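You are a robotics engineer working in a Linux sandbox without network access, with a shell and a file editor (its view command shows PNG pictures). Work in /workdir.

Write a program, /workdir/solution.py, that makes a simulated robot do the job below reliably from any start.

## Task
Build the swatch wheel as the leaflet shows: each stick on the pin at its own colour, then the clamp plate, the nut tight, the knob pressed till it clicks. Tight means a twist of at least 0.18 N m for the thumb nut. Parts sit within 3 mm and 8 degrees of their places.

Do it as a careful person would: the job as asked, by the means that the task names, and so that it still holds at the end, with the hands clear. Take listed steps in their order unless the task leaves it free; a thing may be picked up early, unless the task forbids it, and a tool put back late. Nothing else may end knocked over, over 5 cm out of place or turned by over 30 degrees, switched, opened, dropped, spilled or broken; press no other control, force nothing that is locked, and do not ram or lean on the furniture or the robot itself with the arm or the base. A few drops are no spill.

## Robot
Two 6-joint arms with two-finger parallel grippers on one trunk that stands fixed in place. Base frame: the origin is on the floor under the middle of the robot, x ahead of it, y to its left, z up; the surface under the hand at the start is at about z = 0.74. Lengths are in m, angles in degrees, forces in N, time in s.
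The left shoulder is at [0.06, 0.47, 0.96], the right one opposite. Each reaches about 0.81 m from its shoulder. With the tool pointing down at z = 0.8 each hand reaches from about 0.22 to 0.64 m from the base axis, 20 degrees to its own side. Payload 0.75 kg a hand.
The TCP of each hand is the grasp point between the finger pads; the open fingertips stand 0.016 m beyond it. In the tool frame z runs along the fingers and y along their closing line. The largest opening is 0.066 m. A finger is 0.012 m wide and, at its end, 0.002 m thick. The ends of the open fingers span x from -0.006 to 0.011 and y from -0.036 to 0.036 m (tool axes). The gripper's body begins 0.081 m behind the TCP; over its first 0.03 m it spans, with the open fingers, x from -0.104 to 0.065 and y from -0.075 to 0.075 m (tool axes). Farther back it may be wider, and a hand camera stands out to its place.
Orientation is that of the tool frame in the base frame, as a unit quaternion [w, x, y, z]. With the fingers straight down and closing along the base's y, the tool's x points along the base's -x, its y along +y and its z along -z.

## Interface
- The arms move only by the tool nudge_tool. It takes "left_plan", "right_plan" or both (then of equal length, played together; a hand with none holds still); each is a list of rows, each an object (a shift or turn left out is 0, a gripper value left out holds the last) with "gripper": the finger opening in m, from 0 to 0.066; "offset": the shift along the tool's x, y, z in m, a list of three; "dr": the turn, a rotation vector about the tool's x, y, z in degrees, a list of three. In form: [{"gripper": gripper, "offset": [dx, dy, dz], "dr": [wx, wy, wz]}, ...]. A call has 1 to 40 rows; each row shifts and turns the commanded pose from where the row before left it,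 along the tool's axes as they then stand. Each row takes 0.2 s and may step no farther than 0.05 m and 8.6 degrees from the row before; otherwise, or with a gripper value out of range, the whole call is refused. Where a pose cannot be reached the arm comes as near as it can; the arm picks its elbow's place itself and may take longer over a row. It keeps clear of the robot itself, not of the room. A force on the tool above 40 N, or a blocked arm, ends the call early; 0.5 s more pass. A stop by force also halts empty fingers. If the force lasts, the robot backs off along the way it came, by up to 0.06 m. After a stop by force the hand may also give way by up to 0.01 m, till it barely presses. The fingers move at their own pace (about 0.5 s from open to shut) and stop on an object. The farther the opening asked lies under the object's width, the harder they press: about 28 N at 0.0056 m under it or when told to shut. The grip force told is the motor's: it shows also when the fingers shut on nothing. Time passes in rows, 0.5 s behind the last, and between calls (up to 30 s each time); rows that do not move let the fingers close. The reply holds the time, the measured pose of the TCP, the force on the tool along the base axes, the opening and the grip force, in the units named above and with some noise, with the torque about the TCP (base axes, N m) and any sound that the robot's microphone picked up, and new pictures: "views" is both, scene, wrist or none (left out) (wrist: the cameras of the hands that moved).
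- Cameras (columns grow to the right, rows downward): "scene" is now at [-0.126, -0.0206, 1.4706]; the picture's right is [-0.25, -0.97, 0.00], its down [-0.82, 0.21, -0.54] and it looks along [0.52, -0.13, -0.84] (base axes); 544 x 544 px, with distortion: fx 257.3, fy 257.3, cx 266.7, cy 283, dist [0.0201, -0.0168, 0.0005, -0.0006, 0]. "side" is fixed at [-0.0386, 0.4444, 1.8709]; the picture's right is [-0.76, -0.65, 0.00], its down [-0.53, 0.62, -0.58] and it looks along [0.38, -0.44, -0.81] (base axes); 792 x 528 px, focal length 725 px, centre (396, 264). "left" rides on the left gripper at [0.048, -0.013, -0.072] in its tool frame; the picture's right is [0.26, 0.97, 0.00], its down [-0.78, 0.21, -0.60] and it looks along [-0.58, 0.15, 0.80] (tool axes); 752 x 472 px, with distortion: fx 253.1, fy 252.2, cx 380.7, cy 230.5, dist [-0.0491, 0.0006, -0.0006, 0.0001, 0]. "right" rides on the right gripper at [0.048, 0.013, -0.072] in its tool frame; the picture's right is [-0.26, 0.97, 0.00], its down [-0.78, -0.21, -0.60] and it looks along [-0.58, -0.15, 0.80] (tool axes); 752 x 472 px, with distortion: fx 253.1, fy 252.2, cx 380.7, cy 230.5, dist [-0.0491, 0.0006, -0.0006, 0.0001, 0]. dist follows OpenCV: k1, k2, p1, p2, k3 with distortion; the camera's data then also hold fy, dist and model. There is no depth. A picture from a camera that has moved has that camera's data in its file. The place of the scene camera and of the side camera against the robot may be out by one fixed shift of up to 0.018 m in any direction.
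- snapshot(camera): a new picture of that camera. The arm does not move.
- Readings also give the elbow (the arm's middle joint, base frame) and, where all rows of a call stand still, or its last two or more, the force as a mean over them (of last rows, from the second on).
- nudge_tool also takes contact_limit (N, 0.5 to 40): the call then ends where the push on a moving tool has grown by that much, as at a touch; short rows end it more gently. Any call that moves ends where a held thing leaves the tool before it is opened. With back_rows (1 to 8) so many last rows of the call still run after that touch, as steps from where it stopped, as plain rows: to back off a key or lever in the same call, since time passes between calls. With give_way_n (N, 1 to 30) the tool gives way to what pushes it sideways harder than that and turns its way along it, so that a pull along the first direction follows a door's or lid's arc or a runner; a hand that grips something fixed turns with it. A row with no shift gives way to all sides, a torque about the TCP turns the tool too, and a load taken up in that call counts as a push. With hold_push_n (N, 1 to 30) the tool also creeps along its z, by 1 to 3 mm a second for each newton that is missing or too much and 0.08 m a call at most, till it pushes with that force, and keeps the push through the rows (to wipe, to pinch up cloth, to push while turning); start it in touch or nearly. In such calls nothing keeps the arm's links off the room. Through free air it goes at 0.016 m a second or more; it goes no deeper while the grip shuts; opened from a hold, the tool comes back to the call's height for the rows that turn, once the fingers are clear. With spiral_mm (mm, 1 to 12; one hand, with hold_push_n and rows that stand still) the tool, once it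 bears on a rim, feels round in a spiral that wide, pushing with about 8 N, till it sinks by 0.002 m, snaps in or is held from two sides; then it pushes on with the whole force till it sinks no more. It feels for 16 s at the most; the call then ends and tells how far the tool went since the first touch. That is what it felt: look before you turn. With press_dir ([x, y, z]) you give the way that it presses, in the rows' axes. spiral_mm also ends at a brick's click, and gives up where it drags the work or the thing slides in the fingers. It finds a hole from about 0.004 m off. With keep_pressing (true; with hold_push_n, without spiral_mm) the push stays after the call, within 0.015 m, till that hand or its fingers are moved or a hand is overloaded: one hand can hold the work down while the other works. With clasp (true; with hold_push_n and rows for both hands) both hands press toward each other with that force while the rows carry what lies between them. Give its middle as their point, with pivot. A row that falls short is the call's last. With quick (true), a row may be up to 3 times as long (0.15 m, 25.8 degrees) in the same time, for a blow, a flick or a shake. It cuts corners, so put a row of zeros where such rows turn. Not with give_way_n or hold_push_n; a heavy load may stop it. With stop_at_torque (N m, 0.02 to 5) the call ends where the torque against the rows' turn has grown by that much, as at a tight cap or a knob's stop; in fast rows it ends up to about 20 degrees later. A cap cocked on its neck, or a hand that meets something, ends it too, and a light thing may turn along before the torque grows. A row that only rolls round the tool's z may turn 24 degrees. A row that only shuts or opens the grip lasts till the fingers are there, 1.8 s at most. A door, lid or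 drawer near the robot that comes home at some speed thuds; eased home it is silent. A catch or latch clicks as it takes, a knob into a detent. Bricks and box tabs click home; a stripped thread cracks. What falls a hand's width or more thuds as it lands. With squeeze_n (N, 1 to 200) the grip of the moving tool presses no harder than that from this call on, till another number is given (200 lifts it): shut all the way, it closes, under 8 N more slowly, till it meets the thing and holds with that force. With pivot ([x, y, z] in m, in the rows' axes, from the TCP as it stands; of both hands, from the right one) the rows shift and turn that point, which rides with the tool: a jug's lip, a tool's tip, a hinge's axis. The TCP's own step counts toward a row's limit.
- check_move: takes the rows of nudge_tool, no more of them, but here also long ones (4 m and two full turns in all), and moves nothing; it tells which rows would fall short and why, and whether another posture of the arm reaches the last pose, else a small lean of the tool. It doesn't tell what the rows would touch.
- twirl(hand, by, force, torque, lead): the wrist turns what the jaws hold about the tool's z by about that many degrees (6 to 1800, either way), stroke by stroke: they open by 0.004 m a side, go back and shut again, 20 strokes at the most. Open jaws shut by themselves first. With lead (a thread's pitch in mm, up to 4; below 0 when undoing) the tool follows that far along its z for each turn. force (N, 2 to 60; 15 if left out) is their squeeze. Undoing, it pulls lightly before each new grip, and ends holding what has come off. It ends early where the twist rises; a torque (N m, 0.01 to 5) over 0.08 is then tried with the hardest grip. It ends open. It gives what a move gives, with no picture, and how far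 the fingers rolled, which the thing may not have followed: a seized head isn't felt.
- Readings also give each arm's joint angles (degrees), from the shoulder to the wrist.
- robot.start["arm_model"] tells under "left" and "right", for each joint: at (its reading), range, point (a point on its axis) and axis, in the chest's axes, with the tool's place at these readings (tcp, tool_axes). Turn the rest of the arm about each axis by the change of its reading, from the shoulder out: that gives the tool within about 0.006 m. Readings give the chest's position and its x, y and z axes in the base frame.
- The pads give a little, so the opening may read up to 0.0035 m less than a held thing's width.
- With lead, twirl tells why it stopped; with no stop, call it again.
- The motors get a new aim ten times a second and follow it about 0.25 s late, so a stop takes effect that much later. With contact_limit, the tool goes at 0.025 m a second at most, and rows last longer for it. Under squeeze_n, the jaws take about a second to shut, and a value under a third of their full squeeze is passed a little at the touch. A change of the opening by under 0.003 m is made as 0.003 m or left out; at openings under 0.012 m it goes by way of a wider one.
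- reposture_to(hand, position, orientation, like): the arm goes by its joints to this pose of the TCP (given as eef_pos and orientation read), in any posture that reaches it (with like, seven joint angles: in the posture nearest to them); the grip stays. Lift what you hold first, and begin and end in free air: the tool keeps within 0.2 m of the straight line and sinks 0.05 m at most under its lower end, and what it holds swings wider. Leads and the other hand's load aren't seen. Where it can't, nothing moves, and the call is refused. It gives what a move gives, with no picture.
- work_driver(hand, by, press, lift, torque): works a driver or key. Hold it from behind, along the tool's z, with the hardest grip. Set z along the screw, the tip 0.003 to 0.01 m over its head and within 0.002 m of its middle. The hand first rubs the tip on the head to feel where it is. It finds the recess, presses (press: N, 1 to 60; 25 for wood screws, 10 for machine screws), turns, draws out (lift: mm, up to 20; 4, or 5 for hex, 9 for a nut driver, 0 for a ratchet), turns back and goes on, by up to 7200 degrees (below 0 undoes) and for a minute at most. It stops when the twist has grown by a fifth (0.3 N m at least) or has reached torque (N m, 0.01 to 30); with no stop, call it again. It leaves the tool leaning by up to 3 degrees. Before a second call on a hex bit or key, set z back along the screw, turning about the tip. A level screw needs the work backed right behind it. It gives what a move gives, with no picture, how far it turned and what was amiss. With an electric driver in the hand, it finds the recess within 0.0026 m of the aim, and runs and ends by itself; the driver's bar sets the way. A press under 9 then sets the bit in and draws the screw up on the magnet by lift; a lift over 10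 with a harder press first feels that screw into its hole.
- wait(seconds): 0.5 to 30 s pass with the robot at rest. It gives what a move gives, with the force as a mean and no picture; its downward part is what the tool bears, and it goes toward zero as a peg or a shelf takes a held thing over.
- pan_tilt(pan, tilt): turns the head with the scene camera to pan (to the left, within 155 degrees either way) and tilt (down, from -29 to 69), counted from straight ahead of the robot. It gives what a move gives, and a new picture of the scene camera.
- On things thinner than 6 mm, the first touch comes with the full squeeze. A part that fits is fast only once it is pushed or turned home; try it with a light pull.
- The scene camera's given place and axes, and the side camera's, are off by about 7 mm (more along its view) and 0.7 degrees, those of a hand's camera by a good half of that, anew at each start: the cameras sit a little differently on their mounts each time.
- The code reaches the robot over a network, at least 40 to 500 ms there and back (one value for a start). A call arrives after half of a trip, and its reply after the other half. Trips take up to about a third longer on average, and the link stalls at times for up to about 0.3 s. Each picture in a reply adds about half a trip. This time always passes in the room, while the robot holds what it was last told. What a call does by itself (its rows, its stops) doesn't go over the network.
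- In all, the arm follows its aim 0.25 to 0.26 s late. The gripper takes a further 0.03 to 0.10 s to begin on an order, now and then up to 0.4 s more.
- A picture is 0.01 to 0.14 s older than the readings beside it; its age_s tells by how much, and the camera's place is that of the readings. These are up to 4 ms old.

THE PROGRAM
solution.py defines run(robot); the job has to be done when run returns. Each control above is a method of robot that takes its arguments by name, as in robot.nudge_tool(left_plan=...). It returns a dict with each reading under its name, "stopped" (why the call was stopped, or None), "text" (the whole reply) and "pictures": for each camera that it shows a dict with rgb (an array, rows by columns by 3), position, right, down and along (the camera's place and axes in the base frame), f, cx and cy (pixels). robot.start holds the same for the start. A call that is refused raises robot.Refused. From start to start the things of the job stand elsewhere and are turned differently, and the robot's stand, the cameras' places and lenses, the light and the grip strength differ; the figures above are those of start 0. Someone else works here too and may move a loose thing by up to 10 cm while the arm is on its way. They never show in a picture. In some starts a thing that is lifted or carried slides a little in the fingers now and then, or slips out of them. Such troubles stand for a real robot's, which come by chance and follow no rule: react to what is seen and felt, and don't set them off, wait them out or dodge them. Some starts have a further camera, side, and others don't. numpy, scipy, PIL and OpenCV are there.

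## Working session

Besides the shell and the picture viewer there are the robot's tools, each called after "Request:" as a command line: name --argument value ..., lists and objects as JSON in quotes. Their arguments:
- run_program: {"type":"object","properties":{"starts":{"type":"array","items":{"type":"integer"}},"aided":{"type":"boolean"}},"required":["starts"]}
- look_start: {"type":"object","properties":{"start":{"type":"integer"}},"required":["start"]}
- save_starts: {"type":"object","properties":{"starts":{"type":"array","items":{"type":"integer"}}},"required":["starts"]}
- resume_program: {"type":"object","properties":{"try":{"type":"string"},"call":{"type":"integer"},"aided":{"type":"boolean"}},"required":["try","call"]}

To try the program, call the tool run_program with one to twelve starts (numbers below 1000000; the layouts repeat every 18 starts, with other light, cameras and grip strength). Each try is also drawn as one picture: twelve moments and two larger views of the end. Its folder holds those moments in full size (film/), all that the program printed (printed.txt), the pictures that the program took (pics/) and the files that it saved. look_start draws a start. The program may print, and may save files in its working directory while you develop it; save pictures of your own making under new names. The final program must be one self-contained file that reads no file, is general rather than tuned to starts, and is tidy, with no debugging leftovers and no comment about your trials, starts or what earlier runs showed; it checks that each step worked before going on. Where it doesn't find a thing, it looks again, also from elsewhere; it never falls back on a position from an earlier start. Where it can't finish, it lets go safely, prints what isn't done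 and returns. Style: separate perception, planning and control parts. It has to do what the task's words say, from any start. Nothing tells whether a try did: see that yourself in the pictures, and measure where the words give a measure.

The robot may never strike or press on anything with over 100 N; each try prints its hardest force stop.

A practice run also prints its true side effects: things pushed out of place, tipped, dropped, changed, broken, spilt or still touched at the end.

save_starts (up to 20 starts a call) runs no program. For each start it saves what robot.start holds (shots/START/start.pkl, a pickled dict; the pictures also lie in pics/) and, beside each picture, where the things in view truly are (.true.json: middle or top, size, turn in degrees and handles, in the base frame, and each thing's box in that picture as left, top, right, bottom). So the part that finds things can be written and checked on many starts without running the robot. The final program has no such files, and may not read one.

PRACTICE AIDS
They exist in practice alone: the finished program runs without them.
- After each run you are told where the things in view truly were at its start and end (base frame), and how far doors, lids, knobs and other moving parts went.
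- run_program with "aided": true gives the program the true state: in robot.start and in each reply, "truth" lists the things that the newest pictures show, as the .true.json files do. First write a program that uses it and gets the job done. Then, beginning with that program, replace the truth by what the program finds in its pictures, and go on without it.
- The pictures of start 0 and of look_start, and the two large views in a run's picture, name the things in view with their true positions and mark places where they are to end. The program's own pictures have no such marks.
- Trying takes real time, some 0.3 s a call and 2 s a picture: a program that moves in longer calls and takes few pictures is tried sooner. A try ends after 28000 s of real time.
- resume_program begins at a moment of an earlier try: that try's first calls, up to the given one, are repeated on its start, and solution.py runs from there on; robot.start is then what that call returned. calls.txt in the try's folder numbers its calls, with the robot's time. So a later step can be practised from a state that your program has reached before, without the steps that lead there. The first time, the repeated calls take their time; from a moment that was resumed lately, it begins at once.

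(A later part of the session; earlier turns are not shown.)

```bash
cd /workdir && cat > dev/ll.sh <<'E'
#!/bin/bash
# ll.sh RUN a b [width]: compact lines a..b of printed.txt
sed -n $2,$3p /workdir/runs/$1/printed.txt | sed 's/ e \[[^]]*\]//; s/ e None//; s/  */ /g; s/\[ /[/g; s/stops so far: [0-9]*, the hardest at [0-9]* N//' | grep -v '\] picture' | cut -c1-${4:-130}
E
chmod +x dev/ll.sh; dev/ll.sh 020_start5 1025 1180 | cut -c1-120
```

```text
 [673 922] r 2 [313.3 37.3 849.6] q [64 50 52 -3 77 1] F [1.8, 2.9, 7.2] g 22.5 33 tw -0.01 
 held_pose gem knob -> [2.5 -0. 29.5] tilt(-4.1 2.9) yaw -172.5
 find_wheel True -> [313.2 39.2 778.2] tilt(0.0 -0.0) yaw -146.9 s0.87 n140
 offset right -> [-1.4 -2.1 -4.2]
 [675 924] r 3 [313. 37.2 859.9] q [64 49 51 -3 78 1] F [5.7, 12.0, -2.8] g 22.5 34 tw 0.02 
 [676 926] r 6 [315.3 39. 857. ] q [64 49 51 -2 77 0] F [1.7, 3.3, 2.7] g 22.5 33 tw 0.08 
 [677 928] r 7 [314.6 40.9 856.7] q [64 49 51 -3 77 1] F [1.4, 2.0, 3.0] g 22.5 33 tw 0.03 
 [678 930] r 7 [313.4 39.7 857.6] q [64 49 52 -2 77 1] F [1.3, 2.6, 3.7] g 22.5 33 tw 0.07 
 [679 932] r 7 [315. 38.7 856.5] q [64 49 52 -2 77 0] F [-3.6, -8.2, 2.1] g 22.5 33 tw -0.01 
 [680 934] r 7 [315.6 39.2 856.2] q [64 49 51 -2 77 0] F [-0.5, -3.1, 4.1] g 22.5 33 tw 0.03 
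 [681 935] r 2 [316.1 40.1 856. ] q [64 49 51 -2 77 0] F [5.1, 8.3, 9.7] g 22.5 33 tw 0.01 
 held_pose gem knob -> [2.2 -0.1 29.7] tilt(-3.5 3.2) yaw -172.5
 find_wheel True -> [313.3 38.9 778. ] tilt(-0.0 0.0) yaw -147.0 s0.87 n136
 offset right -> [1.5 1.8 2.2]
 [683 936] r 3 [315.5 40.8 864.3] q [64 49 50 -2 79 0] F [-2.0, -3.9, -4.7] g 22.5 33 tw -0.02 
 [684 938] r 7 [314.2 38.1 857.5] q [64 49 51 -2 78 0] F [2.2, 2.5, 3.8] g 22.5 33 tw 0.04 
 [685 940] r 7 [312.9 37.4 858.8] q [64 49 51 -2 78 0] F [0.7, 0.9, 2.7] g 22.5 33 tw 0.03 
 [686 942] r 7 [314. 37.4 858.7] q [64 49 52 -2 77 1] F [1.6, 3.2, 4.0] g 22.5 33 tw 0.04 
 [687 943] r 2 [314. 37.1 857.5] q [64 49 52 -2 77 1] F [1.6, 2.9, 3.7] g 22.5 33 tw 0.05 
 [688 944] r 2 [313.8 37.3 854.5] q [64 49 52 -2 76 1] F [1.4, 1.2, 2.8] g 22.5 32 tw 0.03 
 [689 945] r 2 [313.4 37.5 852.6] q [64 49 52 -2 76 1] F [1.5, 2.9, 2.7] g 22.5 33 tw 0.00 
 [690 946] r 2 [313.3 37.4 851.5] q [64 49 53 -2 76 1] F [0.6, 2.2, 2.9] g 22.5 33 tw 0.01 
 [691 947] r 2 [313.3 37.1 850.1] q [64 49 53 -2 76 1] F [0.4, 1.9, 3.4] g 22.5 33 tw 0.03 
 [692 948] r 2 [313.4 37.1 849.7] q [64 49 53 -2 76 1] F [-2.2, -3.5, 5.1] g 22.5 33 tw 0.04 
 [693 949] r 2 [313.5 37.4 849.3] q [64 49 53 -2 76 1] F [2.6, 3.6, 10.7] g 22.5 34 tw -0.04 
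 held_pose gem knob -> [1.9 0.1 30.4] tilt(-4.0 2.3) yaw -172.5
 find_wheel True -> [313. 39.2 778. ] tilt(0.0 0.0) yaw -146.9 s0.87 n138
 offset right -> [-1. -1. -5.2]
 [695 950] r 2 [313.7 37.7 849. ] q [64 49 53 -2 75 1] F [2.9, 5.6, 12.2] g 22.5 33 tw 0.01 
 [696 951] r 2 [314. 38.3 848.7] q [64 49 53 -2 75 1] F [3.9, 6.6, 14.9] g 22.5 33 tw 0.06 
 [697 952] r 2 [314.2 38.7 848.4] q [64 49 53 -2 75 1] F [-4.9, -13.0, 11.0] g 22.5 33 tw -0.02 
 [698 953] r 2 [314.2 38.7 848.4] q [64 49 53 -2 75 1] F [-5.9, -12.7, 12.6] g 22.5 33 tw -0.03 
 [699 954] r 2 [314.3 38.7 848.4] q [64 49 53 -2 75 1] F [-3.3, -9.4, 14.7] g 22.5 33 tw -0.01 
 [700 955] r 2 [314.1 38.7 848.2] q [64 49 53 -2 75 1] F [-4.7, -11.1, 17.4] g 22.5 33 tw 0.02 
 [701 956] r 2 [314.2 39. 848. ] q [64 49 53 -2 75 1] F [-4.7, -9.8, 19.6] g 22.5 34 tw -0.01 
 [702 957] r 2 [314.3 39.1 847.8] q [64 49 53 -2 75 1] F [-4.5, -11.7, 21.1] g 22.5 33 tw 0.02 
 [703 958] r 2 [314.7 39.9 846.2] q [64 49 54 -2 74 1] F [-2.3, -7.1, 20.8] g 22.5 33 tw 0.05 
 [704 959] r 2 [314.9 40.6 845.2] q [64 49 54 -2 73 1] F [0.5, -1.7, 26.0] g 22.5 33 tw 0.01 
 [705 960] r 2 [315. 40.7 844.8] q [64 49 54 -2 73 1] F [-0.8, -3.7, 26.1] g 22.5 33 tw 0.06 
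 [706 961] r 2 [315.1 40.8 844.9] q [64 49 54 -2 73 1] F [-8.5, -18.3, 24.8] g 22.5 32 tw 0.03 
 [707 962] r 2 [315.4 41.2 843.6] q [64 49 54 -2 73 1] F [-5.6, -14.0, 25.8] g 22.5 33 tw 0.00 
 [708 963] r 2 [315.6 41.5 843.1] q [64 49 54 -2 72 1] F [-5.8, -14.0, 28.7] g 22.5 33 tw 0.07 
 [709 964] r 1 [314.9 41.6 844.4] q [64 49 54 -2 73 1] F [-1.7, -5.5, -1.2] g 22.5 33 tw 0.00 
 [710 964] r 1 [315.2 42. 843.4] q [64 49 54 -2 72 1] F [5.7, 10.3, 0.3] g 34.5 0 tw -0.03 
 [711 966] r 5 [314.6 41.1 876.6] q [64 47 51 -2 78 1] F [0.1, -1.3, -4.6] g 34.5 0 tw 0.01 
 [712 967] r 1 [314.6 41.1 877.1] q [64 47 51 -2 78 0] F [-0.4, -1.0, -4.9] g 65.5 0 tw -0.04 
 find_wheel True -> [313.2 39.9 777.4] tilt(-0.0 0.0) yaw -147.3 s0.89 n178
 height_on_post gem knob -> 0.040066763325455446
# press_with_fingertips
 [714 969] r 7 [315.5 43.3 879.7] q [65 55 36 -5 91 2] F [-1.6, -5.0, 2.4] g 65.5 0 tw 0.05 
 find_wheel True -> [314.1 39.9 778.8] tilt(0.0 0.0) yaw -147.8 s0.92 n189
 [716 971] r 1 [314.9 44.3 877.1] q [65 55 37 -5 90 2] F [3.1, 5.8, 2.9] g 0.0 26 tw 0.04 
 [717 973] r 7 [315.2 43.1 864.5] q [65 55 39 -5 88 2] F [-1.2, -3.4, 2.0] g 0.0 26 tw -0.02 
 [718 974] r 3 [315.7 44.2 860.1] q [65 55 39 -5 87 2] F [3.3, 3.6, 3.7] g 0.0 26 tw 0.03 
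 [719 975] r 2 [315.6 44.1 858.9] q [65 55 40 -5 87 2] F [1.5, 5.3, 3.1] g 0.0 25 tw 0.07 
 [720 976] r 2 [315.7 44.4 858.7] q [65 55 40 -5 86 2] F [4.9, 12.1, 12.5] g 0.0 25 tw 0.04 
 [721 977] r 2 [315.8 44.5 858.7] q [65 55 40 -5 87 2] F [6.1, 10.7, 15.0] g 0.0 26 tw 0.01 
 [722 978] r 2 [315.7 45. 858.4] q [65 55 40 -5 86 2] F [5.3, 11.1, 16.1] g 0.0 26 tw 0.02 
 [723 979] r 2 [315.9 45.5 858.4] q [65 55 40 -5 86 2] F [1.2, 4.3, 14.1] g 0.0 26 tw 0.03 
 [724 980] r 2 [315.3 46.9 858. ] q [65 55 41 -5 85 2] F [4.7, 10.6, 17.7] g 0.0 25 tw -0.02 
 [725 981] r 2 [315.2 47. 858. ] q [65 54 41 -5 85 2] F [4.6, 9.8, 18.8] g 0.0 26 tw 0.00 
 [726 982] r 2 [315.2 47.1 858. ] q [65 54 41 -5 85 2] F [3.7, 8.5, 19.1] g 0.0 25 tw -0.01 
 [727 983] r 2 [315.2 47.3 858. ] q [65 54 41 -5 84 3] F [3.3, 6.1, 22.2] g 0.0 26 tw 0.01 
 [728 984] r 2 [315.4 47.5 858.1] q [65 54 41 -5 84 2] F [2.1, 4.8, 22.6] g 0.0 25 tw 0.02 
 [729 985] r 2 [315.4 47.5 858.1] q [65 54 42 -5 84 3] F [0.7, 4.6, 24.3] g 0.0 26 tw -0.02 
 [730 986] r 2 [315.7 47.7 858.2] q [65 54 42 -5 84 3] F [1.1, 3.7, 27.6] g 0.0 25 tw 0.01 
 [731 986] r 2 [316.3 49. 858. ] q [65 54 42 -5 83 3] F [-6.9, -12.0, 22.6] g 0.0 25 tw 0.04 
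 [732 988] r 2 [316.8 50. 857.8] q [65 54 42 -5 83 3] F [-1.0, -3.3, 23.8] g 0.0 26 tw 0.05 
 [733 988] r 2 [316.9 50.1 857.7] q [65 54 42 -5 83 3] F [-0.8, -1.8, 28.6] g 0.0 26 tw 0.04 
 [734 990] r 2 [316.9 50.1 857.7] q [65 54 43 -5 82 3] F [2.1, 6.3, 33.7] g 0.0 26 tw -0.03 
 [735 990] r 2 [317. 50.2 857.7] q [65 54 43 -5 82 3] F [2.0, 3.9, 36.5] g 0.0 26 tw 0.05 
 [736 991] r 2 [316.7 51.3 860.8] q [65 54 42 -5 83 3] F [-7.4, -13.4, -1.4] g 0.0 26 tw -0.02 
 [737 993] r 4 [316.4 50.3 882.4] q [66 54 38 -5 88 2] F [-0.8, -0.4, -5.8] g 0.0 26 tw -0.00 
 [738 994] r 1 [317.1 51.9 886.7] q [65 53 38 -5 87 2] F [8.9, 21.5, 1.4] g 66.0 0 tw 0.02 
Trying again: the knob has not clicked
# recover
 [739 995] r 1 [317.1 51.9 886.7] q [65 53 38 -5 87 2] F [10.6, 21.4, 0.1] g 66.0 0 tw -0.02 
# fit_knob
 find_wheel True -> [314.6 40.7 778.2] tilt(0.0 0.0) yaw -147.7 s0.93 n184
 height_on_post gem knob -> None
 find_wheel True -> [314.6 40.7 778.2] tilt(-0.0 0.0) yaw -147.7 s0.93 n184
 height_on_post gem knob -> None
 [742 997] r repost [301. 38.7 895.6] q [67 42 58 -6 74 -85] F [7.1, 16.4, -0.3] g 66.0 0 tw -0.04 
 find_wheel True -> [314.7 42.7 778.9] tilt(-0.1 -0.1) yaw -147.2 s0.91 n189
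 height_on_post gem knob -> 0.03892718972274811
# press_with_fingertips
 [744 1000] r repost [308.7 32.6 874.2] q [65 50 46 -5 85 2] F [-8.1, -16.2, -1.9] g 66.0 0 tw 0.01 
 [745 1002] r 7 [316.9 47.1 882.1] q [65 56 34 -5 92 2] F [0.0, 1.6, 3.5] g 66.0 0 tw 0.02 
 find_wheel True -> [314.3 40.3 778.8] tilt(0.0 0.0) yaw -147.9 s0.92 n188
 [747 1003] r 1 [315.7 45.8 879. ] q [65 56 34 -5 92 2] F [-2.2, -5.2, 1.1] g 0.0 26 tw 0.00 
 [748 1005] r 7 [315.9 42.4 863.1] q [65 55 40 -5 87 2] F [-3.2, -9.0, 0.1] g 0.0 26 tw 0.02 
 [749 1007] r 7 [316.9 43.8 864.7] q [65 55 38 -5 88 2] F [1.6, 3.6, 3.8] g 0.0 26 tw 0.02 
 [750 1008] r 3 [317.1 44.4 861.4] q [65 55 39 -6 87 2] F [1.6, 3.5, 3.6] g 0.0 26 tw 0.00 
 [751 1009] r 2 [317.1 44.2 859.2] q [65 55 39 -6 87 2] F [2.1, 3.2, 3.1] g 0.0 26 tw 0.01 
 [752 1010] r 2 [316.9 44.4 858.7] q [65 55 39 -5 87 2] F [2.5, 6.6, 9.1] g 0.0 26 tw 0.02 
 [753 1011] r 2 [317. 44.5 858.7] q [65 55 39 -5 87 2] F [5.8, 9.2, 14.2] g 0.0 26 tw 0.01 
 [754 1012] r 2 [317. 44.5 858.7] q [65 55 39 -5 87 2] F [4.5, 7.8, 16.9] g 0.0 26 tw 0.04 
 [755 1013] r 2 [317. 44.5 858.7] q [65 55 40 -5 86 2] F [1.2, 4.9, 17.6] g 0.0 26 tw 0.05 
 [756 1014] r 2 [317. 44.5 858.7] q [65 55 40 -6 86 2] F [2.6, 5.3, 19.9] g 0.0 26 tw 0.07 
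 [757 1015] r 2 [317. 44.5 858.8] q [65 55 40 -5 86 2] F [1.1, 1.7, 22.0] g 0.0 26 tw 0.04 
 [758 1016] r 2 [317. 44.4 858.8] q [65 54 41 -5 85 2] F [0.9, 1.1, 21.8] g 0.0 26 tw 0.04 
 [759 1017] r 2 [317. 44.5 858.8] q [65 54 42 -5 85 2] F [0.5, -0.2, 25.1] g 0.0 26 tw 0.05 
 [760 1018] r 2 [317. 44.5 858.8] q [65 54 42 -5 85 2] F [-0.6, -0.7, 27.8] g 0.0 26 tw 0.08 
 [761 1019] r 2 [317. 44.6 858.9] q [65 54 42 -5 85 2] F [-1.4, -0.8, 28.8] g 0.0 25 tw 0.04 
 [762 1020] r 2 [317. 44.6 858.9] q [65 54 42 -5 84 2] F [-0.9, -0.8, 32.1] g 0.0 26 tw 0.06 
 [763 1021] r 2 [317.1 44.7 858.9] q [65 54 42 -5 84 2] F [-6.0, -12.8, 32.0] g 0.0 26 tw 0.03 
 [764 1022] r 2 [317.1 44.7 858.9] q [65 54 43 -5 84 2] F [-1.2, -4.1, 35.6] g 0.0 26 tw 0.06 
 [765 1023] r 1 [316.4 44.2 859.6] q [65 54 43 -5 84 2] F [-6.0, -11.9, -2.8] g 0.0 26 tw 0.02 
 [766 1024] r 4 [316. 42.9 881.4] q [65 53 40 -6 88 2] F [0.3, -0.4, -5.8] g 0.0 26 tw -0.01 
 [767 1025] r 1 [316. 44.1 885.8] q [65 53 39 -5 88 2] F [2.3, 6.0, -3.4] g 66.0 0 tw -0.00 
Trying again: the knob has not clicked
# recover
 [768 1026] r 1 [316. 44.1 885.8] q [65 53 39 -5 88 2] F [1.9, 6.4, -3.3] g 66.0 0 tw 0.01 
# fit_knob
 find_wheel True -> [313.8 40.9 778.4] tilt(0.0 0.0) yaw -147.9 s0.94 n193
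 height_on_post gem knob -> None
 [770 1027] r repost [318.5 35.6 897.2] q [65 43 55 -6 76 2] F [7.9, 16.9, -0.1] g 66.0 0 tw 0.00 
 find_wheel True -> [313. 40.2 778.3] tilt(-0.0 0.1) yaw -147.4 s0.92 n181
 height_on_post gem knob -> 0.03959542019122819
# press_with_fingertips
 [772 1030] r 8 [315.8 44.3 881.1] q [65 55 36 -5 91 2] F [1.5, 3.5, 4.1] g 66.0 0 tw 0.03 
 find_wheel True -> [314.1 40.8 778.8] tilt(0.0 -0.0) yaw -147.9 s0.92 n191
 [774 1031] r 1 [315.3 43.7 878. ] q [65 55 36 -5 91 2] F [-4.9, -11.7, 0.5] g 0.0 25 tw -0.01 
 [775 1033] r 7 [315.3 42.9 864.1] q [65 55 39 -5 88 2] F [0.6, 0.7, 3.7] g 0.0 24 tw -0.00 
 [776 1035] r 7 [315.5 43.8 862.7] q [65 55 38 -6 88 2] F [2.0, 4.1, 3.4] g 0.0 24 tw 0.04 
 [777 1037] r 7 [316.4 44.3 864.4] q [65 56 38 -5 89 2] F [1.4, 0.9, 2.8] g 0.0 25 tw 0.04 
 [778 1038] r 2 [316.3 44.1 860.2] q [65 56 38 -5 88 2] F [1.5, 3.1, 3.0] g 0.0 24 tw 0.02 
 [779 1039] r 2 [316. 43.8 858.5] q [65 56 39 -5 88 2] F [1.5, 3.6, 3.4] g 0.0 24 tw 0.03 
 [780 1040] r 2 [316.1 43.9 858.5] q [65 56 39 -5 88 2] F [-0.7, -3.2, 7.4] g 0.0 25 tw 0.06 
 [781 1041] r 2 [316.1 44. 858.5] q [65 56 39 -5 88 2] F [0.8, -0.5, 7.2] g 0.0 24 tw 0.04 
 [782 1042] r 2 [316.1 44. 858.5] q [65 56 39 -5 88 2] F [1.5, 3.4, 13.1] g 0.0 24 tw 0.06 
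 [783 1043] r 2 [316.1 43.9 858.5] q [65 55 39 -5 87 2] F [3.2, 6.0, 17.9] g 0.0 24 tw 0.06 
 [784 1044] r 2 [316.1 44. 858.5] q [65 55 39 -5 87 2] F [1.3, 1.6, 17.6] g 0.0 24 tw 0.05 
 [785 1045] r 2 [316.1 44. 858.6] q [65 55 40 -5 87 2] F [1.5, 3.0, 21.6] g 0.0 25 tw 0.01 
 [786 1046] r 2 [316.1 44. 858.6] q [65 55 40 -5 86 2] F [1.1, 1.0, 23.6] g 0.0 25 tw 0.02 
 [787 1047] r 2 [316.2 44. 858.6] q [65 55 40 -5 86 2] F [-4.1, -11.4, 22.9] g 0.0 24 tw 0.08 
 [788 1048] r 2 [316.2 44. 858.6] q [65 54 41 -5 86 2] F [-0.6, -0.7, 27.9] g 0.0 24 tw 0.02 
 [789 1049] r 2 [316.2 44.1 858.6] q [65 54 41 -5 85 2] F [-0.1, -4.0, 29.8] g 0.0 24 tw 0.06 
 [790 1050] r 2 [316.3 44.2 858.7] q [65 54 41 -5 85 2] F [-3.4, -8.2, 30.5] g 0.0 24 tw 0.02 
 [791 1051] r 2 [316.4 44.3 858.7] q [65 54 41 -5 85 2] F [-1.8, -5.9, 34.8] g 0.0 25 tw 0.06 
 [792 1052] r 2 [316.5 44.4 858.5] q [65 54 42 -5 85 2] F [-3.2, -6.0, 36.1] g 0.0 24 tw 0.01 
 [793 1053] r 1 [316.3 44.8 859. ] q [65 54 41 -5 85 2] F [-5.6, -12.6, -1.7] g 0.0 24 tw 0.00 heard: snap 
 [794 1054] r 4 [316.4 45.5 884.9] q [65 54 37 -5 90 2] F [7.7, 17.0, -0.3] g 0.0 24 tw 0.00 
 [795 1055] r 1 [316.9 44.6 886.4] q [65 54 37 -5 90 2] F [-2.3, -4.3, -5.0] g 66.0 0 tw -0.03 
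```

```bash
cd /workdir && dev/ll.sh 020_start6 890 1003 | cut -c1-120
```

```text
 [573 828] r 5 [313.6 -3.4 870.9] q [60 42 62 3 78 -29] F [0.5, -0.5, -5.1] g 37.8 0 tw -0.01
 [574 829] r 1 [313.9 -3.2 871.7] q [60 42 62 3 78 -29] F [2.2, 0.4, -4.3] g 65.9 0 tw -0.00
 find_wheel True -> [312.1 -6.8 782.8] tilt(0.0 0.1) yaw 168.7 s0.78 n151
 height_on_post thumb nut -> 0.026316751572190822
# fit_knob
# take right gem knob
 [576 832] r repost [516. -444. 876.9] q [2 27 87 3 68 -2] F [12.7, 1.0, -1.0] g 65.9 0 tw 0.01
 [577 834] r 8 [515.6 -444.4 803.7] q [2 34 91 3 57 -3] F [2.6, 0.3, 4.4] g 65.9 0 tw 0.06
 find gem knob [515.5 -444.1 737. ] -> [525.5 -450.7 736.4] tilt(0.3 -0.2) yaw 0.0 s0.85 n28
 [579 837] r 7 [525.7 -451.1 779.6] q [1 38 89 3 55 -3] F [2.5, 0.0, 3.2] g 49.9 0 tw 0.06
 [580 838] r 5 [525.7 -451. 763.5] q [1 40 89 3 53 -3] F [0.9, -0.8, 2.5] g 49.9 0 tw 0.03
 [581 839] r 2 [525.7 -450.9 761. ] q [1 40 89 3 53 -3] F [1.0, -1.5, 3.7] g 49.9 0 tw 0.02
 [582 841] r 1 [525.7 -450.9 760.5] q [1 41 89 3 53 -3] F [-0.7, -0.3, 3.6] g 22.6 24 tw -0.01
 [583 842] r 4 [526.7 -450.6 790.7] q [1 37 88 3 57 -3] F [-1.0, -0.3, -5.6] g 22.6 24 tw -0.01
 held_pose gem knob -> [0.5 0.4 23.1] tilt(0.3 -0.5) yaw -177.5
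 [585 844] r 4 [528.6 -450.8 876.1] q [1 29 84 2 69 -2] F [1.0, 0.2, -4.2] g 22.6 24 tw -0.03
 [586 846] r repost [313.2 -6.7 874.2] q [61 42 62 2 79 -1] F [-7.5, -12.5, -0.3] g 22.6 24 tw 0.01
 held_pose gem knob -> [-1.7 -0.1 27.8] tilt(-7.9 -1.2) yaw -177.4
 find_wheel True -> [311.6 -7.4 783.5] tilt(0.0 0.0) yaw 168.8 s0.81 n123
# thread_post right
 [588 851] r 9 [308.4 -11.8 861.9] q [61 35 76 1 63 -1] F [2.0, 2.2, 3.0] g 22.6 24 tw 0.03
 held_pose gem knob -> [-1.7 -1.1 26.2] tilt(-7.9 0.6) yaw -177.5
 find_wheel True -> [313.5 -8. 782.5] tilt(0.0 0.1) yaw 168.5 s0.79 n118
 offset right -> [-1. 0.1 7.7]
 [590 853] r 7 [310.1 -12.8 859.1] q [60 36 76 4 63 -2] F [2.1, 1.9, 3.1] g 22.6 24 tw 0.04
 [591 854] r 2 [310.2 -12.7 857.3] q [60 36 76 4 62 -2] F [1.1, 2.3, 3.5] g 22.6 24 tw 0.08
 [592 855] r 2 [309.8 -13.2 854.7] q [60 36 77 4 62 -2] F [1.1, 1.6, 3.9] g 22.6 24 tw 0.02
 [593 856] r 2 [309.7 -13.3 853.5] q [60 36 77 4 62 -2] F [2.3, 1.5, 3.7] g 22.6 24 tw 0.04
 [594 857] r 2 [309.7 -13.4 851.6] q [60 36 77 4 62 -2] F [1.6, 1.9, 3.6] g 22.6 24 tw 0.02
 [595 858] r 2 [309.3 -13.2 849.7] q [60 36 77 4 62 -2] F [1.3, 1.3, 4.0] g 22.6 24 tw 0.03
 held_pose gem knob -> [-1.2 -1.6 25.6] tilt(-8.9 2.0) yaw -177.4
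 find_wheel True -> [312.8 -7.1 782.7] tilt(0.0 0.1) yaw 168.5 s0.77 n108
 offset right -> [-0.3 -2.8 -4.3]
 [597 863] r 3 [309.4 -13.6 859.4] q [60 36 76 4 63 -2] F [0.1, -0.9, -6.4] g 22.6 24 tw 0.01
 [598 865] r 7 [310.2 -10.8 856.8] q [60 35 77 5 61 -3] F [1.2, 1.5, 3.8] g 22.6 24 tw 0.01
 [599 866] r 2 [310.2 -10.7 854.5] q [60 36 77 5 60 -3] F [1.4, 2.1, 3.8] g 22.6 24 tw 0.02
 [600 867] r 2 [309.4 -11.5 852.6] q [60 36 78 5 60 -3] F [1.6, 3.2, 3.4] g 22.6 24 tw -0.02
 [601 868] r 2 [309.9 -10.9 851.3] q [60 36 78 5 60 -3] F [0.1, 2.1, 3.5] g 22.6 24 tw -0.01
 [602 869] r 2 [309.8 -11.1 849.2] q [60 36 78 5 60 -3] F [1.0, 1.3, 4.0] g 22.6 24 tw 0.01
 [603 870] r 2 [310.2 -10.8 848.5] q [60 36 78 5 59 -3] F [1.1, 1.0, 5.6] g 22.6 24 tw -0.01
 [604 871] r 2 [310.3 -10.8 848.4] q [60 36 78 5 59 -3] F [2.0, 2.5, 10.2] g 22.6 24 tw -0.04
 held_pose gem knob -> [-1.1 -1.5 25.5] tilt(-8.4 2.0) yaw -177.5
 find_wheel True -> [314. -6.7 782.6] tilt(0.0 0.0) yaw 168.5 s0.78 n105
 offset right -> [-0.7 -0. -5.3]
 [606 872] r 2 [310.4 -10.7 848.4] q [60 36 78 5 59 -3] F [1.6, -0.7, 15.0] g 22.6 24 tw -0.03
 [607 873] r 2 [310.4 -10.7 848.4] q [60 36 78 5 59 -3] F [-0.2, -4.3, 19.0] g 22.6 24 tw -0.00
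 [608 874] r 2 [310.5 -10.1 848.2] q [60 36 78 5 59 -3] F [-0.8, -4.9, 20.9] g 22.6 24 tw -0.06
 [609 875] r 2 [311.6 -9.3 848.5] q [60 36 78 5 59 -3] F [-0.4, -3.8, 20.4] g 22.2 24 tw -0.03
 [610 876] r 2 [311.8 -7.1 845.1] q [60 36 78 5 58 -3] F [0.6, -1.5, 13.7] g 20.7 19 tw -0.02
 [611 877] r 2 [311.9 -7. 845.1] q [60 36 78 6 58 -3] F [-1.1, -2.7, 17.8] g 20.7 20 tw -0.04
 [612 878] r 2 [312.3 -6.2 844.5] q [60 36 78 5 57 -3] F [1.0, -2.1, 19.7] g 20.7 20 tw -0.02
 [613 879] r 2 [313.5 -5.2 843.9] q [60 36 78 5 56 -3] F [2.2, 1.4, 21.1] g 20.3 24 tw 0.02
 [614 880] r 2 [313.7 -4.8 843.7] q [60 36 79 5 56 -3] F [0.8, -0.2, 21.8] g 20.3 24 tw 0.02
 [615 881] r 2 [314.5 -3.7 843.1] q [60 36 79 5 56 -3] F [2.4, 2.6, 22.6] g 20.3 23 tw 0.06
 [616 882] r 2 [314.8 -3.2 842.8] q [60 36 79 5 55 -3] F [2.5, 0.2, 21.2] g 19.9 22 tw 0.04
 [617 883] r 2 [315. -2.6 842.3] q [60 36 79 5 55 -3] F [-1.1, -5.7, 23.4] g 19.9 22 tw 0.01
 [618 884] r 2 [315. -2.5 842.3] q [60 36 79 5 55 -3] F [-3.4, -8.1, 23.6] g 19.9 23 tw 0.07
 [619 885] r 2 [316.3 -1.2 839.8] q [60 37 79 6 54 -4] F [-1.6, -6.6, 23.3] g 19.1 21 tw 0.03
 [620 886] r 2 [317.2 -0.1 838.5] q [60 37 79 5 54 -3] F [1.6, -2.6, 23.0] g 19.1 22 tw 0.03
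 [621 887] r 2 [318.5 -0.5 835.2] q [60 37 79 5 54 -4] F [2.0, -2.8, 22.9] g 18.7 19 tw 0.03
 [622 888] r 1 [318.2 -0.2 835. ] q [60 37 79 5 53 -4] F [-0.8, -0.6, 3.2] g 18.3 19 tw -0.04
 [623 889] r 1 [317.9 0.3 835.7] q [60 37 79 5 54 -4] F [-1.6, -1.7, -1.2] g 34.3 0 tw -0.03
 [624 890] r 5 [317.8 -0.6 869.5] q [60 35 77 5 59 -3] F [1.1, -0.8, -5.8] g 34.3 0 tw -0.02
 [625 892] r 1 [317.9 -0.3 869.8] q [60 35 76 5 59 -3] F [0.3, -0.4, -6.3] g 65.9 0 tw 0.02
 find_wheel True -> [314.9 -7.5 781.5] tilt(-0.0 0.1) yaw 168.4 s0.76 n106
 height_on_post gem knob -> None
 [627 893] r repost [320.4 -1. 893. ] q [60 43 56 2 83 -2] F [-7.7, -13.0, -0.8] g 65.9 0 tw 0.04
 find_wheel True -> [311.8 -6.9 782. ] tilt(0.0 0.1) yaw 169.1 s0.83 n167
 height_on_post gem knob -> None
 [629 895] r repost [304.4 -1.4 894.3] q [61 41 60 3 82 -90] F [8.1, 14.0, -0.1] g 65.9 0 tw -0.02
 find_wheel True -> [311.8 -5.6 782.9] tilt(0.0 0.0) yaw 168.9 s0.74 n153
 height_on_post gem knob -> None
 [631 899] r repost [318.2 -11.9 894.7] q [60 41 60 2 82 87] F [8.3, 14.5, -1.6] g 65.9 0 tw -0.01
 find_wheel True -> [310.2 -7.1 781.5] tilt(0.0 0.0) yaw 169.1 s0.85 n170
 height_on_post gem knob -> None
Trying again: the knob is not on the post
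# recover
 [633 900] r 1 [318.3 -11.8 894.8] q [60 40 60 2 82 88] F [8.1, 14.9, 0.0] g 65.9 0 tw 0.03
# fit_knob
 find_wheel True -> [310.4 -6.9 782. ] tilt(0.1 0.0) yaw 169.0 s0.86 n174
 height_on_post gem knob -> None
 [635 902] r repost [315.2 -0.5 893.6] q [60 43 56 3 84 -1] F [-7.6, -13.8, -2.4] g 65.9 0 tw -0.00
 find_wheel True -> [312.1 -6.4 782.9] tilt(0.0 0.0) yaw 169.0 s0.83 n171
 height_on_post gem knob -> None
 [637 904] r repost [305.9 -1.6 894.8] q [61 41 59 2 83 -90] F [9.5, 14.4, -0.4] g 65.9 0 tw -0.00
 find_wheel True -> [312. -5.8 782.9] tilt(0.0 0.0) yaw 168.9 s0.73 n153
 height_on_post gem knob -> None
 [639 908] r repost [318.3 -10.3 894.7] q [60 41 60 3 82 87] F [5.9, 9.2, -1.3] g 65.9 0 tw -0.01
 find_wheel True -> [310.9 -6.5 782.3] tilt(0.1 0.0) yaw 169.0 s0.87 n180
 height_on_post gem knob -> None
 [641 910] r repost [311.5 -4.7 887.7] q [61 41 60 2 81 -1] F [-4.1, -8.9, 0.3] g 65.9 0 tw 0.01
 find gem knob [310.3 -7.1 786. ] -> [340.2 56. 780.8] tilt(0.3 0.2) yaw -0.0 s0.61 n20
# take left gem knob
 [643 914] r repost [351.8 -458.8 900.9] q [0 -3 126 3 59 -2] F [8.3, -0.1, -0.7] g 65.9 0 tw 0.02
 [644 915] l repost [340.6 56.7 875.1] q [58 35 74 -5 72 4] F [-6.9, 11.0, -1.1] g 65.9 0 tw -0.02
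 [645 917] l 7 [340.4 55.6 846.1] q [58 37 76 -5 68 4] F [1.2, -1.5, 4.3] g 65.9 0 tw -0.03
Trying again: the gem knob is not where it was
```

```bash
cd /workdir && dev/ll.sh 020_start8 722 880 | grep -v "^ \[" | cut -c1-150 | head -60; dev/ll.sh 020_start8 740 753
```

```text
# draw_nut_tight right
 find_wheel True -> [311.5 -6.5 784.3] tilt(0.1 0.0) yaw -44.9 s0.91 n181
 height_on_post thumb nut -> 0.025243430564142022
# fit_knob
# take left gem knob
Trying again: the gem knob is not where it was
# recover
# fit_knob
 find_wheel True -> None
 find_wheel False -> [312.6 3.2 780.8] tilt(0.0 -0.0) yaw -45.7 s0.90 n172
 height_on_post gem knob -> None
 find_wheel True -> [312.3 2.8 780.9] tilt(0.0 0.0) yaw -45.9 s0.87 n179
 height_on_post gem knob -> None
 find_wheel True -> [313.4 3.8 780.8] tilt(-0.0 -0.0) yaw -45.8 s0.87 n177
 height_on_post gem knob -> None
 find gem knob [260. -100. 746.] -> [396.8 -65.6 746.2] tilt(0.1 0.2) yaw 0.0 s0.62 n28
# take right gem knob
Trying again: the gem knob is not where it was
# recover
# fit_knob
 find_wheel True -> None
 find_wheel False -> [312.1 -7. 784.4] tilt(0.0 0.0) yaw -44.8 s0.87 n165
 height_on_post gem knob -> None
 find_wheel True -> [312.7 -5.6 784.4] tilt(0.0 -0.0) yaw -44.7 s0.81 n171
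 height_on_post gem knob -> None
 find_wheel True -> [310.2 -6. 784.1] tilt(0.1 -0.0) yaw -44.6 s0.90 n183
 height_on_post gem knob -> None
 find gem knob [260. -100. 786.] -> [359. -81.1 788.5] tilt(0.5 0.1) yaw -0.0 s0.62 n23
# take right gem knob
Trying again: the gem knob is not where it was
# recover
# fit_knob
 find_wheel True -> [308.6 -7.2 784.7] tilt(0.0 -0.0) yaw -44.9 s0.78 n118
 height_on_post gem knob -> None
 find_wheel True -> [311.7 -6.9 784.8] tilt(0.0 0.0) yaw -44.8 s0.86 n177
 height_on_post gem knob -> None
 find_wheel True -> [312.9 -5.5 784.4] tilt(-0.0 -0.0) yaw -44.8 s0.81 n171
 height_on_post gem knob -> None
 find_wheel True -> [310.2 -6.3 784.5] tilt(0.1 -0.0) yaw -44.7 s0.91 n187
 height_on_post gem knob -> None
 find gem knob [380. -100. 746.] -> [377.8 -64. 740.8] tilt(0.1 0.0) yaw 0.0 s0.61 n23
# take right gem knob
Trying again: the gem knob is not where it was
# recover
# fit_knob
 find_wheel True -> [309.2 -7.5 784.4] tilt(0.0 -0.0) yaw -45.0 s0.62 n60
 height_on_post gem knob -> None
 find_wheel True -> [312.2 -7. 784.8] tilt(0.0 0.0) yaw -44.7 s0.86 n177
 [495 750] r 3 [315.7 -3.6 822.9] q [61 46 64 1 72 25] F [-1.2, -4.3, -7.3] g 26.0 33 tw 0.15
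 [496 751] r 1 [315.1 -3. 822.9] q [61 46 64 1 72 25] F [1.4, 3.7, 0.3] g 37.8 0 tw 0.01
 [497 753] r 5 [316.2 -0.8 872.2] q [61 42 61 1 78 24] F [-0.4, -1.6, -6.4] g 37.8 0 tw -0.03
 [498 754] r 1 [316.7 -1. 872.4] q [61 42 61 1 78 24] F [-0.9, -1.6, -6.3] g 66.0 0 tw -0.01
 find_wheel True -> [311.5 -6.5 784.3] tilt(0.1 0.0) yaw -44.9 s0.91 n181
 height_on_post thumb nut -> 0.025243430564142022
# fit_knob
# take left gem knob
 [500 758] r repost [351.7 -458.5 900. ] q [2 -3 126 1 58 0] F [9.8, 1.0, -0.1] g 66.0 0 tw 0.01
 [501 760] l repost [566.5 49.9 874.5] q [40 53 44 -1 58 0] F [-15.1, 14.1, -0.7] g 65.8 0 tw 0.06
 [502 762] l 7 [566.1 49.6 807.8] q [40 57 49 -2 49 1] F [3.3, -1.6, 3.7] g 65.8 0 tw -0.08
Trying again: the gem knob is not where it was
```

```bash
cd /workdir && dev/ll.sh 020_start5 296 440 | cut -c1-130
```

```text
 [195 271] r 5 [506.7 -327.5 768.7] q [20 40 89 -6 53 -164] F [-0.3, -0.4, 3.4] g 27.0 0 tw 0.02
 [196 272] r 2 [506.2 -327.6 764.9] q [20 40 89 -6 53 -164] F [-2.2, 0.8, 3.6] g 27.0 0 tw 0.02
 [197 273] r 1 [507.2 -327.7 764.8] q [20 40 89 -6 52 -163] F [-2.2, -0.5, 4.8] g 9.7 33 tw -0.02
 [198 274] r 4 [507.5 -328.1 796.9] q [20 36 89 -6 56 -164] F [0.3, -0.2, -5.9] g 9.7 33 tw -0.00
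 held_pose teal -> [27.4 0.1 8.9] tilt(1.6 -0.1) yaw 179.9
 [200 276] r 4 [505.5 -329.7 875.6] q [20 28 85 -5 67 -165] F [-1.6, -0.6, -6.0] g 9.7 33 tw 0.03
 [201 279] r repost [317.8 63.4 874.8] q [65 52 43 -4 79 -8] F [-7.6, -17.2, -2.3] g 9.7 33 tw -0.00
 held_pose teal -> [27.3 0.2 8.8] tilt(1.3 0.1) yaw -179.8
 find_wheel True -> [318.4 36.9 778.1] tilt(-0.1 0.1) yaw -136.8 s0.94 n177
# move_wheel [310. 0. 778.1]
 [203 282] r repost [351.9 -459.4 900.6] q [6 -3 126 -6 58 9] F [7.9, 1.4, -0.5] g 9.7 33 tw -0.02
 [204 284] l repost [321.3 37.2 874.3] q [60 33 78 -2 66 48] F [-6.2, 12.2, -1.1] g 66.0 0 tw -0.06
 [205 286] l 3 [322.4 38.4 849.6] q [60 35 79 -3 63 48] F [1.4, -3.1, 4.1] g 51.2 0 tw -0.00
 find_wheel True -> [308.3 23.9 783.3] tilt(0.1 -0.0) yaw -142.2 s0.96 n214
 [207 288] l 4 [322.3 37.8 875. ] q [60 33 77 -2 67 48] F [-1.1, 1.8, -5.8] g 51.2 0 tw 0.02
 [208 290] l repost [351.3 459.8 900.2] q [4 -6 130 -3 52 5] F [9.5, -1.7, -0.6] g 51.2 0 tw -0.03
 [209 292] r repost [318.4 64.8 874.8] q [65 52 43 -4 79 -8] F [-8.0, -17.2, -2.4] g 9.7 33 tw -0.04
 held_pose teal -> [27.2 -0.3 9.3] tilt(-0.1 0.0) yaw 179.5
 find_wheel True -> [318.4 37.2 778.1] tilt(-0.1 0.1) yaw -136.9 s0.93 n166
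# move_wheel [310. 0. 778.]
 [211 295] r repost [351.7 -459.3 900.3] q [6 -3 127 -6 57 9] F [8.0, 1.6, -0.6] g 9.7 34 tw -0.01
 [212 297] l repost [320.6 37.8 874.1] q [60 33 78 -2 66 48] F [-6.6, 11.2, 0.0] g 51.2 0 tw -0.00
 [213 298] l 3 [321.2 38.3 851. ] q [60 35 80 -3 63 48] F [1.9, -3.2, 3.3] g 51.2 0 tw 0.00
 find_wheel True -> [308.2 23.5 783.4] tilt(0.1 -0.0) yaw -142.1 s0.97 n217
 [215 300] l 4 [320.4 38. 874.8] q [60 33 78 -2 66 48] F [-1.2, 2.2, -5.6] g 51.2 0 tw 0.04
 [216 302] l repost [351.6 460.1 900. ] q [3 -6 130 -3 52 4] F [9.9, -1.5, -1.1] g 51.2 0 tw -0.03
 [217 305] r repost [317.8 64.3 874.4] q [65 50 47 -4 76 -8] F [-7.2, -15.5, -1.1] g 9.7 33 tw 0.02
 held_pose teal -> [27.2 -0.3 9.3] tilt(-0.2 -0.0) yaw 179.5
 find_wheel True -> [318.4 37.3 778.1] tilt(-0.1 0.1) yaw -136.7 s0.92 n164
# move_wheel [310. 0. 778.]
 [219 308] r repost [352.1 -459.7 900.6] q [6 -3 126 -6 58 9] F [8.0, 2.0, -0.2] g 9.7 33 tw 0.01
 [220 310] l repost [320.9 37. 874.5] q [60 33 78 -2 66 48] F [-7.2, 11.6, -1.2] g 51.2 0 tw -0.05
 [221 311] l 3 [321. 37.9 849.2] q [60 35 79 -2 63 48] F [1.2, -2.2, 3.8] g 51.2 0 tw 0.05
 find_wheel True -> [308.1 23.9 783.5] tilt(0.0 -0.0) yaw -142.2 s0.97 n218
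 [223 313] l 4 [319.8 39. 874.2] q [60 33 78 -2 66 48] F [0.6, -2.7, -5.1] g 51.2 0 tw 0.01
 [224 315] l repost [351. 459.8 899.7] q [4 -6 130 -3 53 5] F [10.2, -1.6, -1.1] g 51.2 0 tw 0.01
 [225 318] r repost [317.8 64.5 875. ] q [66 50 46 -4 76 -8] F [-6.9, -16.2, -0.5] g 9.7 33 tw -0.00
 held_pose teal -> [27.1 -0.4 9.9] tilt(-1.5 -0.0) yaw 179.4
 find_wheel True -> [318.3 37.2 778. ] tilt(-0.0 0.1) yaw -136.7 s0.94 n167
Trying again: the wheel does not stay under the hand
# recover
# fit_stick teal
 [227 320] r repost [317. 65.2 871.6] q [66 50 48 -4 74 -9] F [8.5, 18.4, -0.2] g 9.7 33 tw 0.00
 held_pose teal -> [27.3 0. 9. ] tilt(-2.2 0.1) yaw 179.9
 find_wheel True -> [317.6 37.6 777.6] tilt(-0.0 0.1) yaw -136.7 s0.92 n161
# thread_pin right
 [229 322] r 9 [329.9 92. 800.3] q [65 63 35 -4 72 -9] F [-0.7, -4.5, 3.2] g 9.7 33 tw 0.07
 held_pose teal -> [27.5 0.1 8.2] tilt(-2.9 0.2) yaw 179.9
 find_wheel True -> [319.7 36.5 778. ] tilt(-0.1 0.0) yaw -136.5 s0.88 n127
 offset right -> [-2.3 -0.5 1.6]
 [231 325] r 7 [331.7 91.4 800.1] q [65 62 38 -3 70 -10] F [2.3, 5.7, 2.5] g 9.7 33 tw 0.02
 [232 327] r 7 [332.4 91.6 801.2] q [65 62 38 -4 70 -10] F [-1.0, -5.1, 1.9] g 9.7 33 tw 0.03
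 [233 329] r 7 [332.4 91.8 801.3] q [65 62 37 -3 71 -10] F [-5.6, -13.1, 1.5] g 9.7 33 tw 0.01
 [234 330] r 3 [332.3 92.4 797.8] q [65 63 37 -3 70 -10] F [-0.2, -0.5, 2.9] g 9.7 33 tw 0.01
 [235 331] r 3 [332.1 92.4 792.3] q [65 63 37 -3 70 -10] F [-1.8, -5.5, 2.3] g 9.7 32 tw -0.01
 held_pose teal -> [27.7 0.3 7.3] tilt(-3.8 0.1) yaw -179.9
 find_wheel True -> [319.3 36.3 777.5] tilt(-0.2 -0.0) yaw -136.5 s0.88 n123
 offset right -> [0.1 -0.1 -5.5]
 [237 332] r 1 [332.6 93.1 792.4] q [65 63 37 -3 69 -10] F [-5.1, -10.8, 4.5] g 10.5 7 tw -0.03
 [238 334] r 3 [332. 92.9 788.8] q [65 63 38 -3 68 -10] F [-2.6, -7.2, 3.4] g 10.5 5 tw 0.01
 [239 335] r 2 [332. 92.8 788.8] q [65 63 38 -3 68 -10] F [-4.9, -11.1, 5.1] g 10.5 5 tw 0.06
 [240 336] r 2 [332. 92.8 788.8] q [65 63 38 -3 68 -10] F [-3.9, -10.1, 6.2] g 10.5 4 tw -0.01
 [241 337] r 1 [331.8 92.9 787.5] q [65 63 38 -3 68 -10] F [-6.9, -16.1, 7.6] g 20.5 0 tw 0.01
 [242 338] r 5 [330. 91.7 816.7] q [65 61 37 -3 72 -10] F [-1.0, -1.5, -4.6] g 20.5 0 tw 0.01
 [243 339] r 1 [330.5 91.9 820.2] q [65 61 37 -3 73 -10] F [-1.6, -3.8, -5.1] g 66.0 0 tw -0.00
# inspect_sticks
 find_wheel True -> [318.9 37. 777.3] tilt(-0.1 -0.0) yaw -136.8 s0.95 n144
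 stick_is_seated teal -> False
 [245 341] r 4 [325. 79.9 869.7] q [65 54 41 -3 75 -10] F [9.2, 19.1, -0.9] g 66.0 0 tw 0.04
 [246 342] r repost [323.4 30.8 894.4] q [64 43 57 -6 74 2] F [7.9, 16.0, 0.0] g 66.0 0 tw -0.02
 find_wheel True -> [314.6 37.9 778.3] tilt(0.0 0.1) yaw -136.7 s0.95 n258
 stick_is_seated teal -> False
 [248 344] r repost [300.2 35.4 894.3] q [67 41 60 -7 73 -85] F [7.4, 15.1, -0.2] g 66.0 0 tw -0.01
 find_wheel True -> [315.8 40.7 778.4] tilt(-0.0 -0.0) yaw -136.6 s0.95 n263
 stick_is_seated teal -> False
 [250 348] r repost [322.9 28.8 897.4] q [64 50 42 -6 89 91] F [-8.0, -15.3, -1.5] g 66.0 0 tw 0.02
 find_wheel True -> [313.3 38.1 778.5] tilt(0.2 -0.0) yaw -137.0 s0.97 n258
 stick_is_seated teal -> False
Trying again: the teal stick is not on its pin
# recover
 [252 349] r 1 [322.9 28.8 897.4] q [64 50 42 -6 89 91] F [-8.0, -14.4, -2.1] g 66.0 0 tw 0.06
# fit_stick teal
 [253 351] r repost [352.3 -459.9 900.7] q [6 -3 126 -7 58 10] F [8.5, 2.2, -1.4] g 66.0 0 tw -0.09
 [254 353] l repost [317.2 40.1 890.1] q [60 31 78 -2 68 1] F [-7.4, 12.2, -1.4] g 51.2 0 tw -0.04
 find teal [313.7 38.1 746. ] -> [336. 109.7 741.5] tilt(0.2 -1.0) yaw 76.9 s0.76 n58
# take left teal
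 [256 356] l repost [342.1 135.8 877.2] q [51 21 98 -3 58 129] F [7.3, -10.5, -1.7] g 51.2 0 tw 0.01
 [257 359] l 8 [342.4 136.5 791.6] q [51 30 102 -3 45 129] F [1.0, 0.1, 2.7] g 66.0 0 tw -0.08
 find teal [336. 109.7 741.5] -> [334.1 106.7 740.1] tilt(-0.5 -0.8) yaw 75.8 s0.82 n62
 [259 361] l 7 [340. 132. 768.1] q [51 33 102 -3 42 129] F [2.5, -2.2, 3.1] g 39.0 0 tw 0.00
 [260 363] l 5 [339.5 132.5 756.5] q [51 35 102 -3 40 130] F [-2.0, 2.6, 11.1] g 27.2 0 tw -0.00
 [261 364] l 3 [339.4 132.4 756.4] q [51 35 102 -3 40 129] F [-6.9, 8.2, 27.3] g 26.5 6 tw -0.15
 [262 365] l 1 [335.6 132.9 756.4] q [52 35 102 -3 41 129] F [-2.3, 0.8, 9.1] g 19.5 0 tw -0.05  stopped in row 1 (left hand): the
Trying again: stopped in row 1 (left hand): the force on the tool passed its limit at 54 N (the readings are from after the stop);
# recover
 [263 366] l 1 [335.5 132.8 756.5] q [52 34 102 -3 41 129] F [-1.8, 0.5, 1.8] g 27.2 0 tw -0.01 
 [264 368] l 4 [340. 128.7 797. ] q [52 29 102 -3 44 129] F [-2.6, 1.9, -6.8] g 27.5 0 tw -0.02 
# fit_stick teal
# take left teal
 [265 370] l 7 [344.7 129.9 798.5] q [51 29 101 -3 44 129] F [1.9, -0.7, 4.0] g 65.5 0 tw -0.01 
 find teal [334.1 106.7 740.1] -> [330.7 107.8 740.9] tilt(-0.5 -0.4) yaw 74.5 s0.80 n61
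 [267 372] l 7 [339.9 131.4 775.6] q [51 32 102 -3 42 128] F [-1.8, 2.9, 2.6] g 25.5 0 tw -0.06 
 [268 374] l 7 [340.8 130.2 775.1] q [51 32 102 -3 42 128] F [2.2, -2.4, 4.1] g 25.5 0 tw -0.05 
 [269 376] l 7 [339.8 132. 773.4] q [51 32 102 -3 42 128] F [3.7, -2.5, 3.2] g 25.5 0 tw -0.02 
 [270 378] l 6 [338.7 131.6 756.8] q [51 34 102 -3 39 128] F [-2.0, 3.2, 11.0] g 26.0 2 tw -0.07 
 [271 379] l 3 [339.2 131.5 756.7] q [51 34 102 -3 39 128] F [-4.5, 4.5, 23.9] g 27.0 5 tw -0.13 
 [272 380] l 1 [333.8 132.9 756.3] q [52 34 102 -2 40 128] F [-2.2, 0.7, 8.6] g 19.5 0 tw -0.01  stopped in row 1 (left hand): the
Trying again: stopped in row 1 (left hand): the force on the tool passed its limit at 54 N (the readings are from after the stop);
# recover
 [273 380] l 1 [334. 132.7 756.5] q [52 34 102 -2 40 127] F [-3.3, 3.3, 0.9] g 27.5 0 tw 0.00 
 [274 382] l 4 [338.4 127.7 796.4] q [52 29 102 -2 44 127] F [-0.9, 1.0, -6.4] g 27.5 0 tw 0.04 
# fit_stick teal
# take left teal
 [275 384] l 7 [338.2 132.5 794.5] q [52 29 102 -3 45 128] F [2.5, -1.8, 3.4] g 65.5 0 tw -0.06 
 find teal [330.7 107.8 740.9] -> [328.3 108.8 740.3] tilt(-0.5 -0.5) yaw 74.4 s0.80 n61
 [277 386] l 7 [336.6 134. 770.8] q [52 32 103 -3 41 128] F [-0.5, 0.3, 1.2] g 25.5 0 tw -0.07 
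 [278 388] l 6 [335.9 134.2 756.6] q [52 34 103 -3 39 129] F [-1.6, 4.7, 12.5] g 26.0 1 tw -0.03 
 [279 389] l 3 [336.3 134. 756.6] q [52 34 103 -3 39 128] F [-6.8, 9.1, 23.6] g 26.7 4 tw -0.11 
 [280 390] l 1 [335.5 133.1 756.8] q [52 34 103 -3 39 128] F [1.4, 0.1, 0.0] g 24.0 0 tw 0.04  stopped in row 1 (left hand): the f
Trying again: stopped in row 1 (left hand): the force on the tool passed its limit at 53 N (the readings are from after the stop);
# recover
 [281 391] l 1 [335.2 133.3 756.8] q [52 34 103 -3 39 128] F [2.9, -4.5, -1.2] g 32.0 0 tw -0.00 
 [282 392] l 4 [336.1 131.1 795.4] q [52 29 103 -3 44 128] F [-1.1, 1.9, -6.9] g 32.0 0 tw -0.06 
# fit_stick teal
# take left teal
 [283 394] l 7 [334.4 134.8 793.5] q [52 29 102 -3 45 128] F [2.0, -3.1, 4.3] g 66.0 0 tw -0.03 
```

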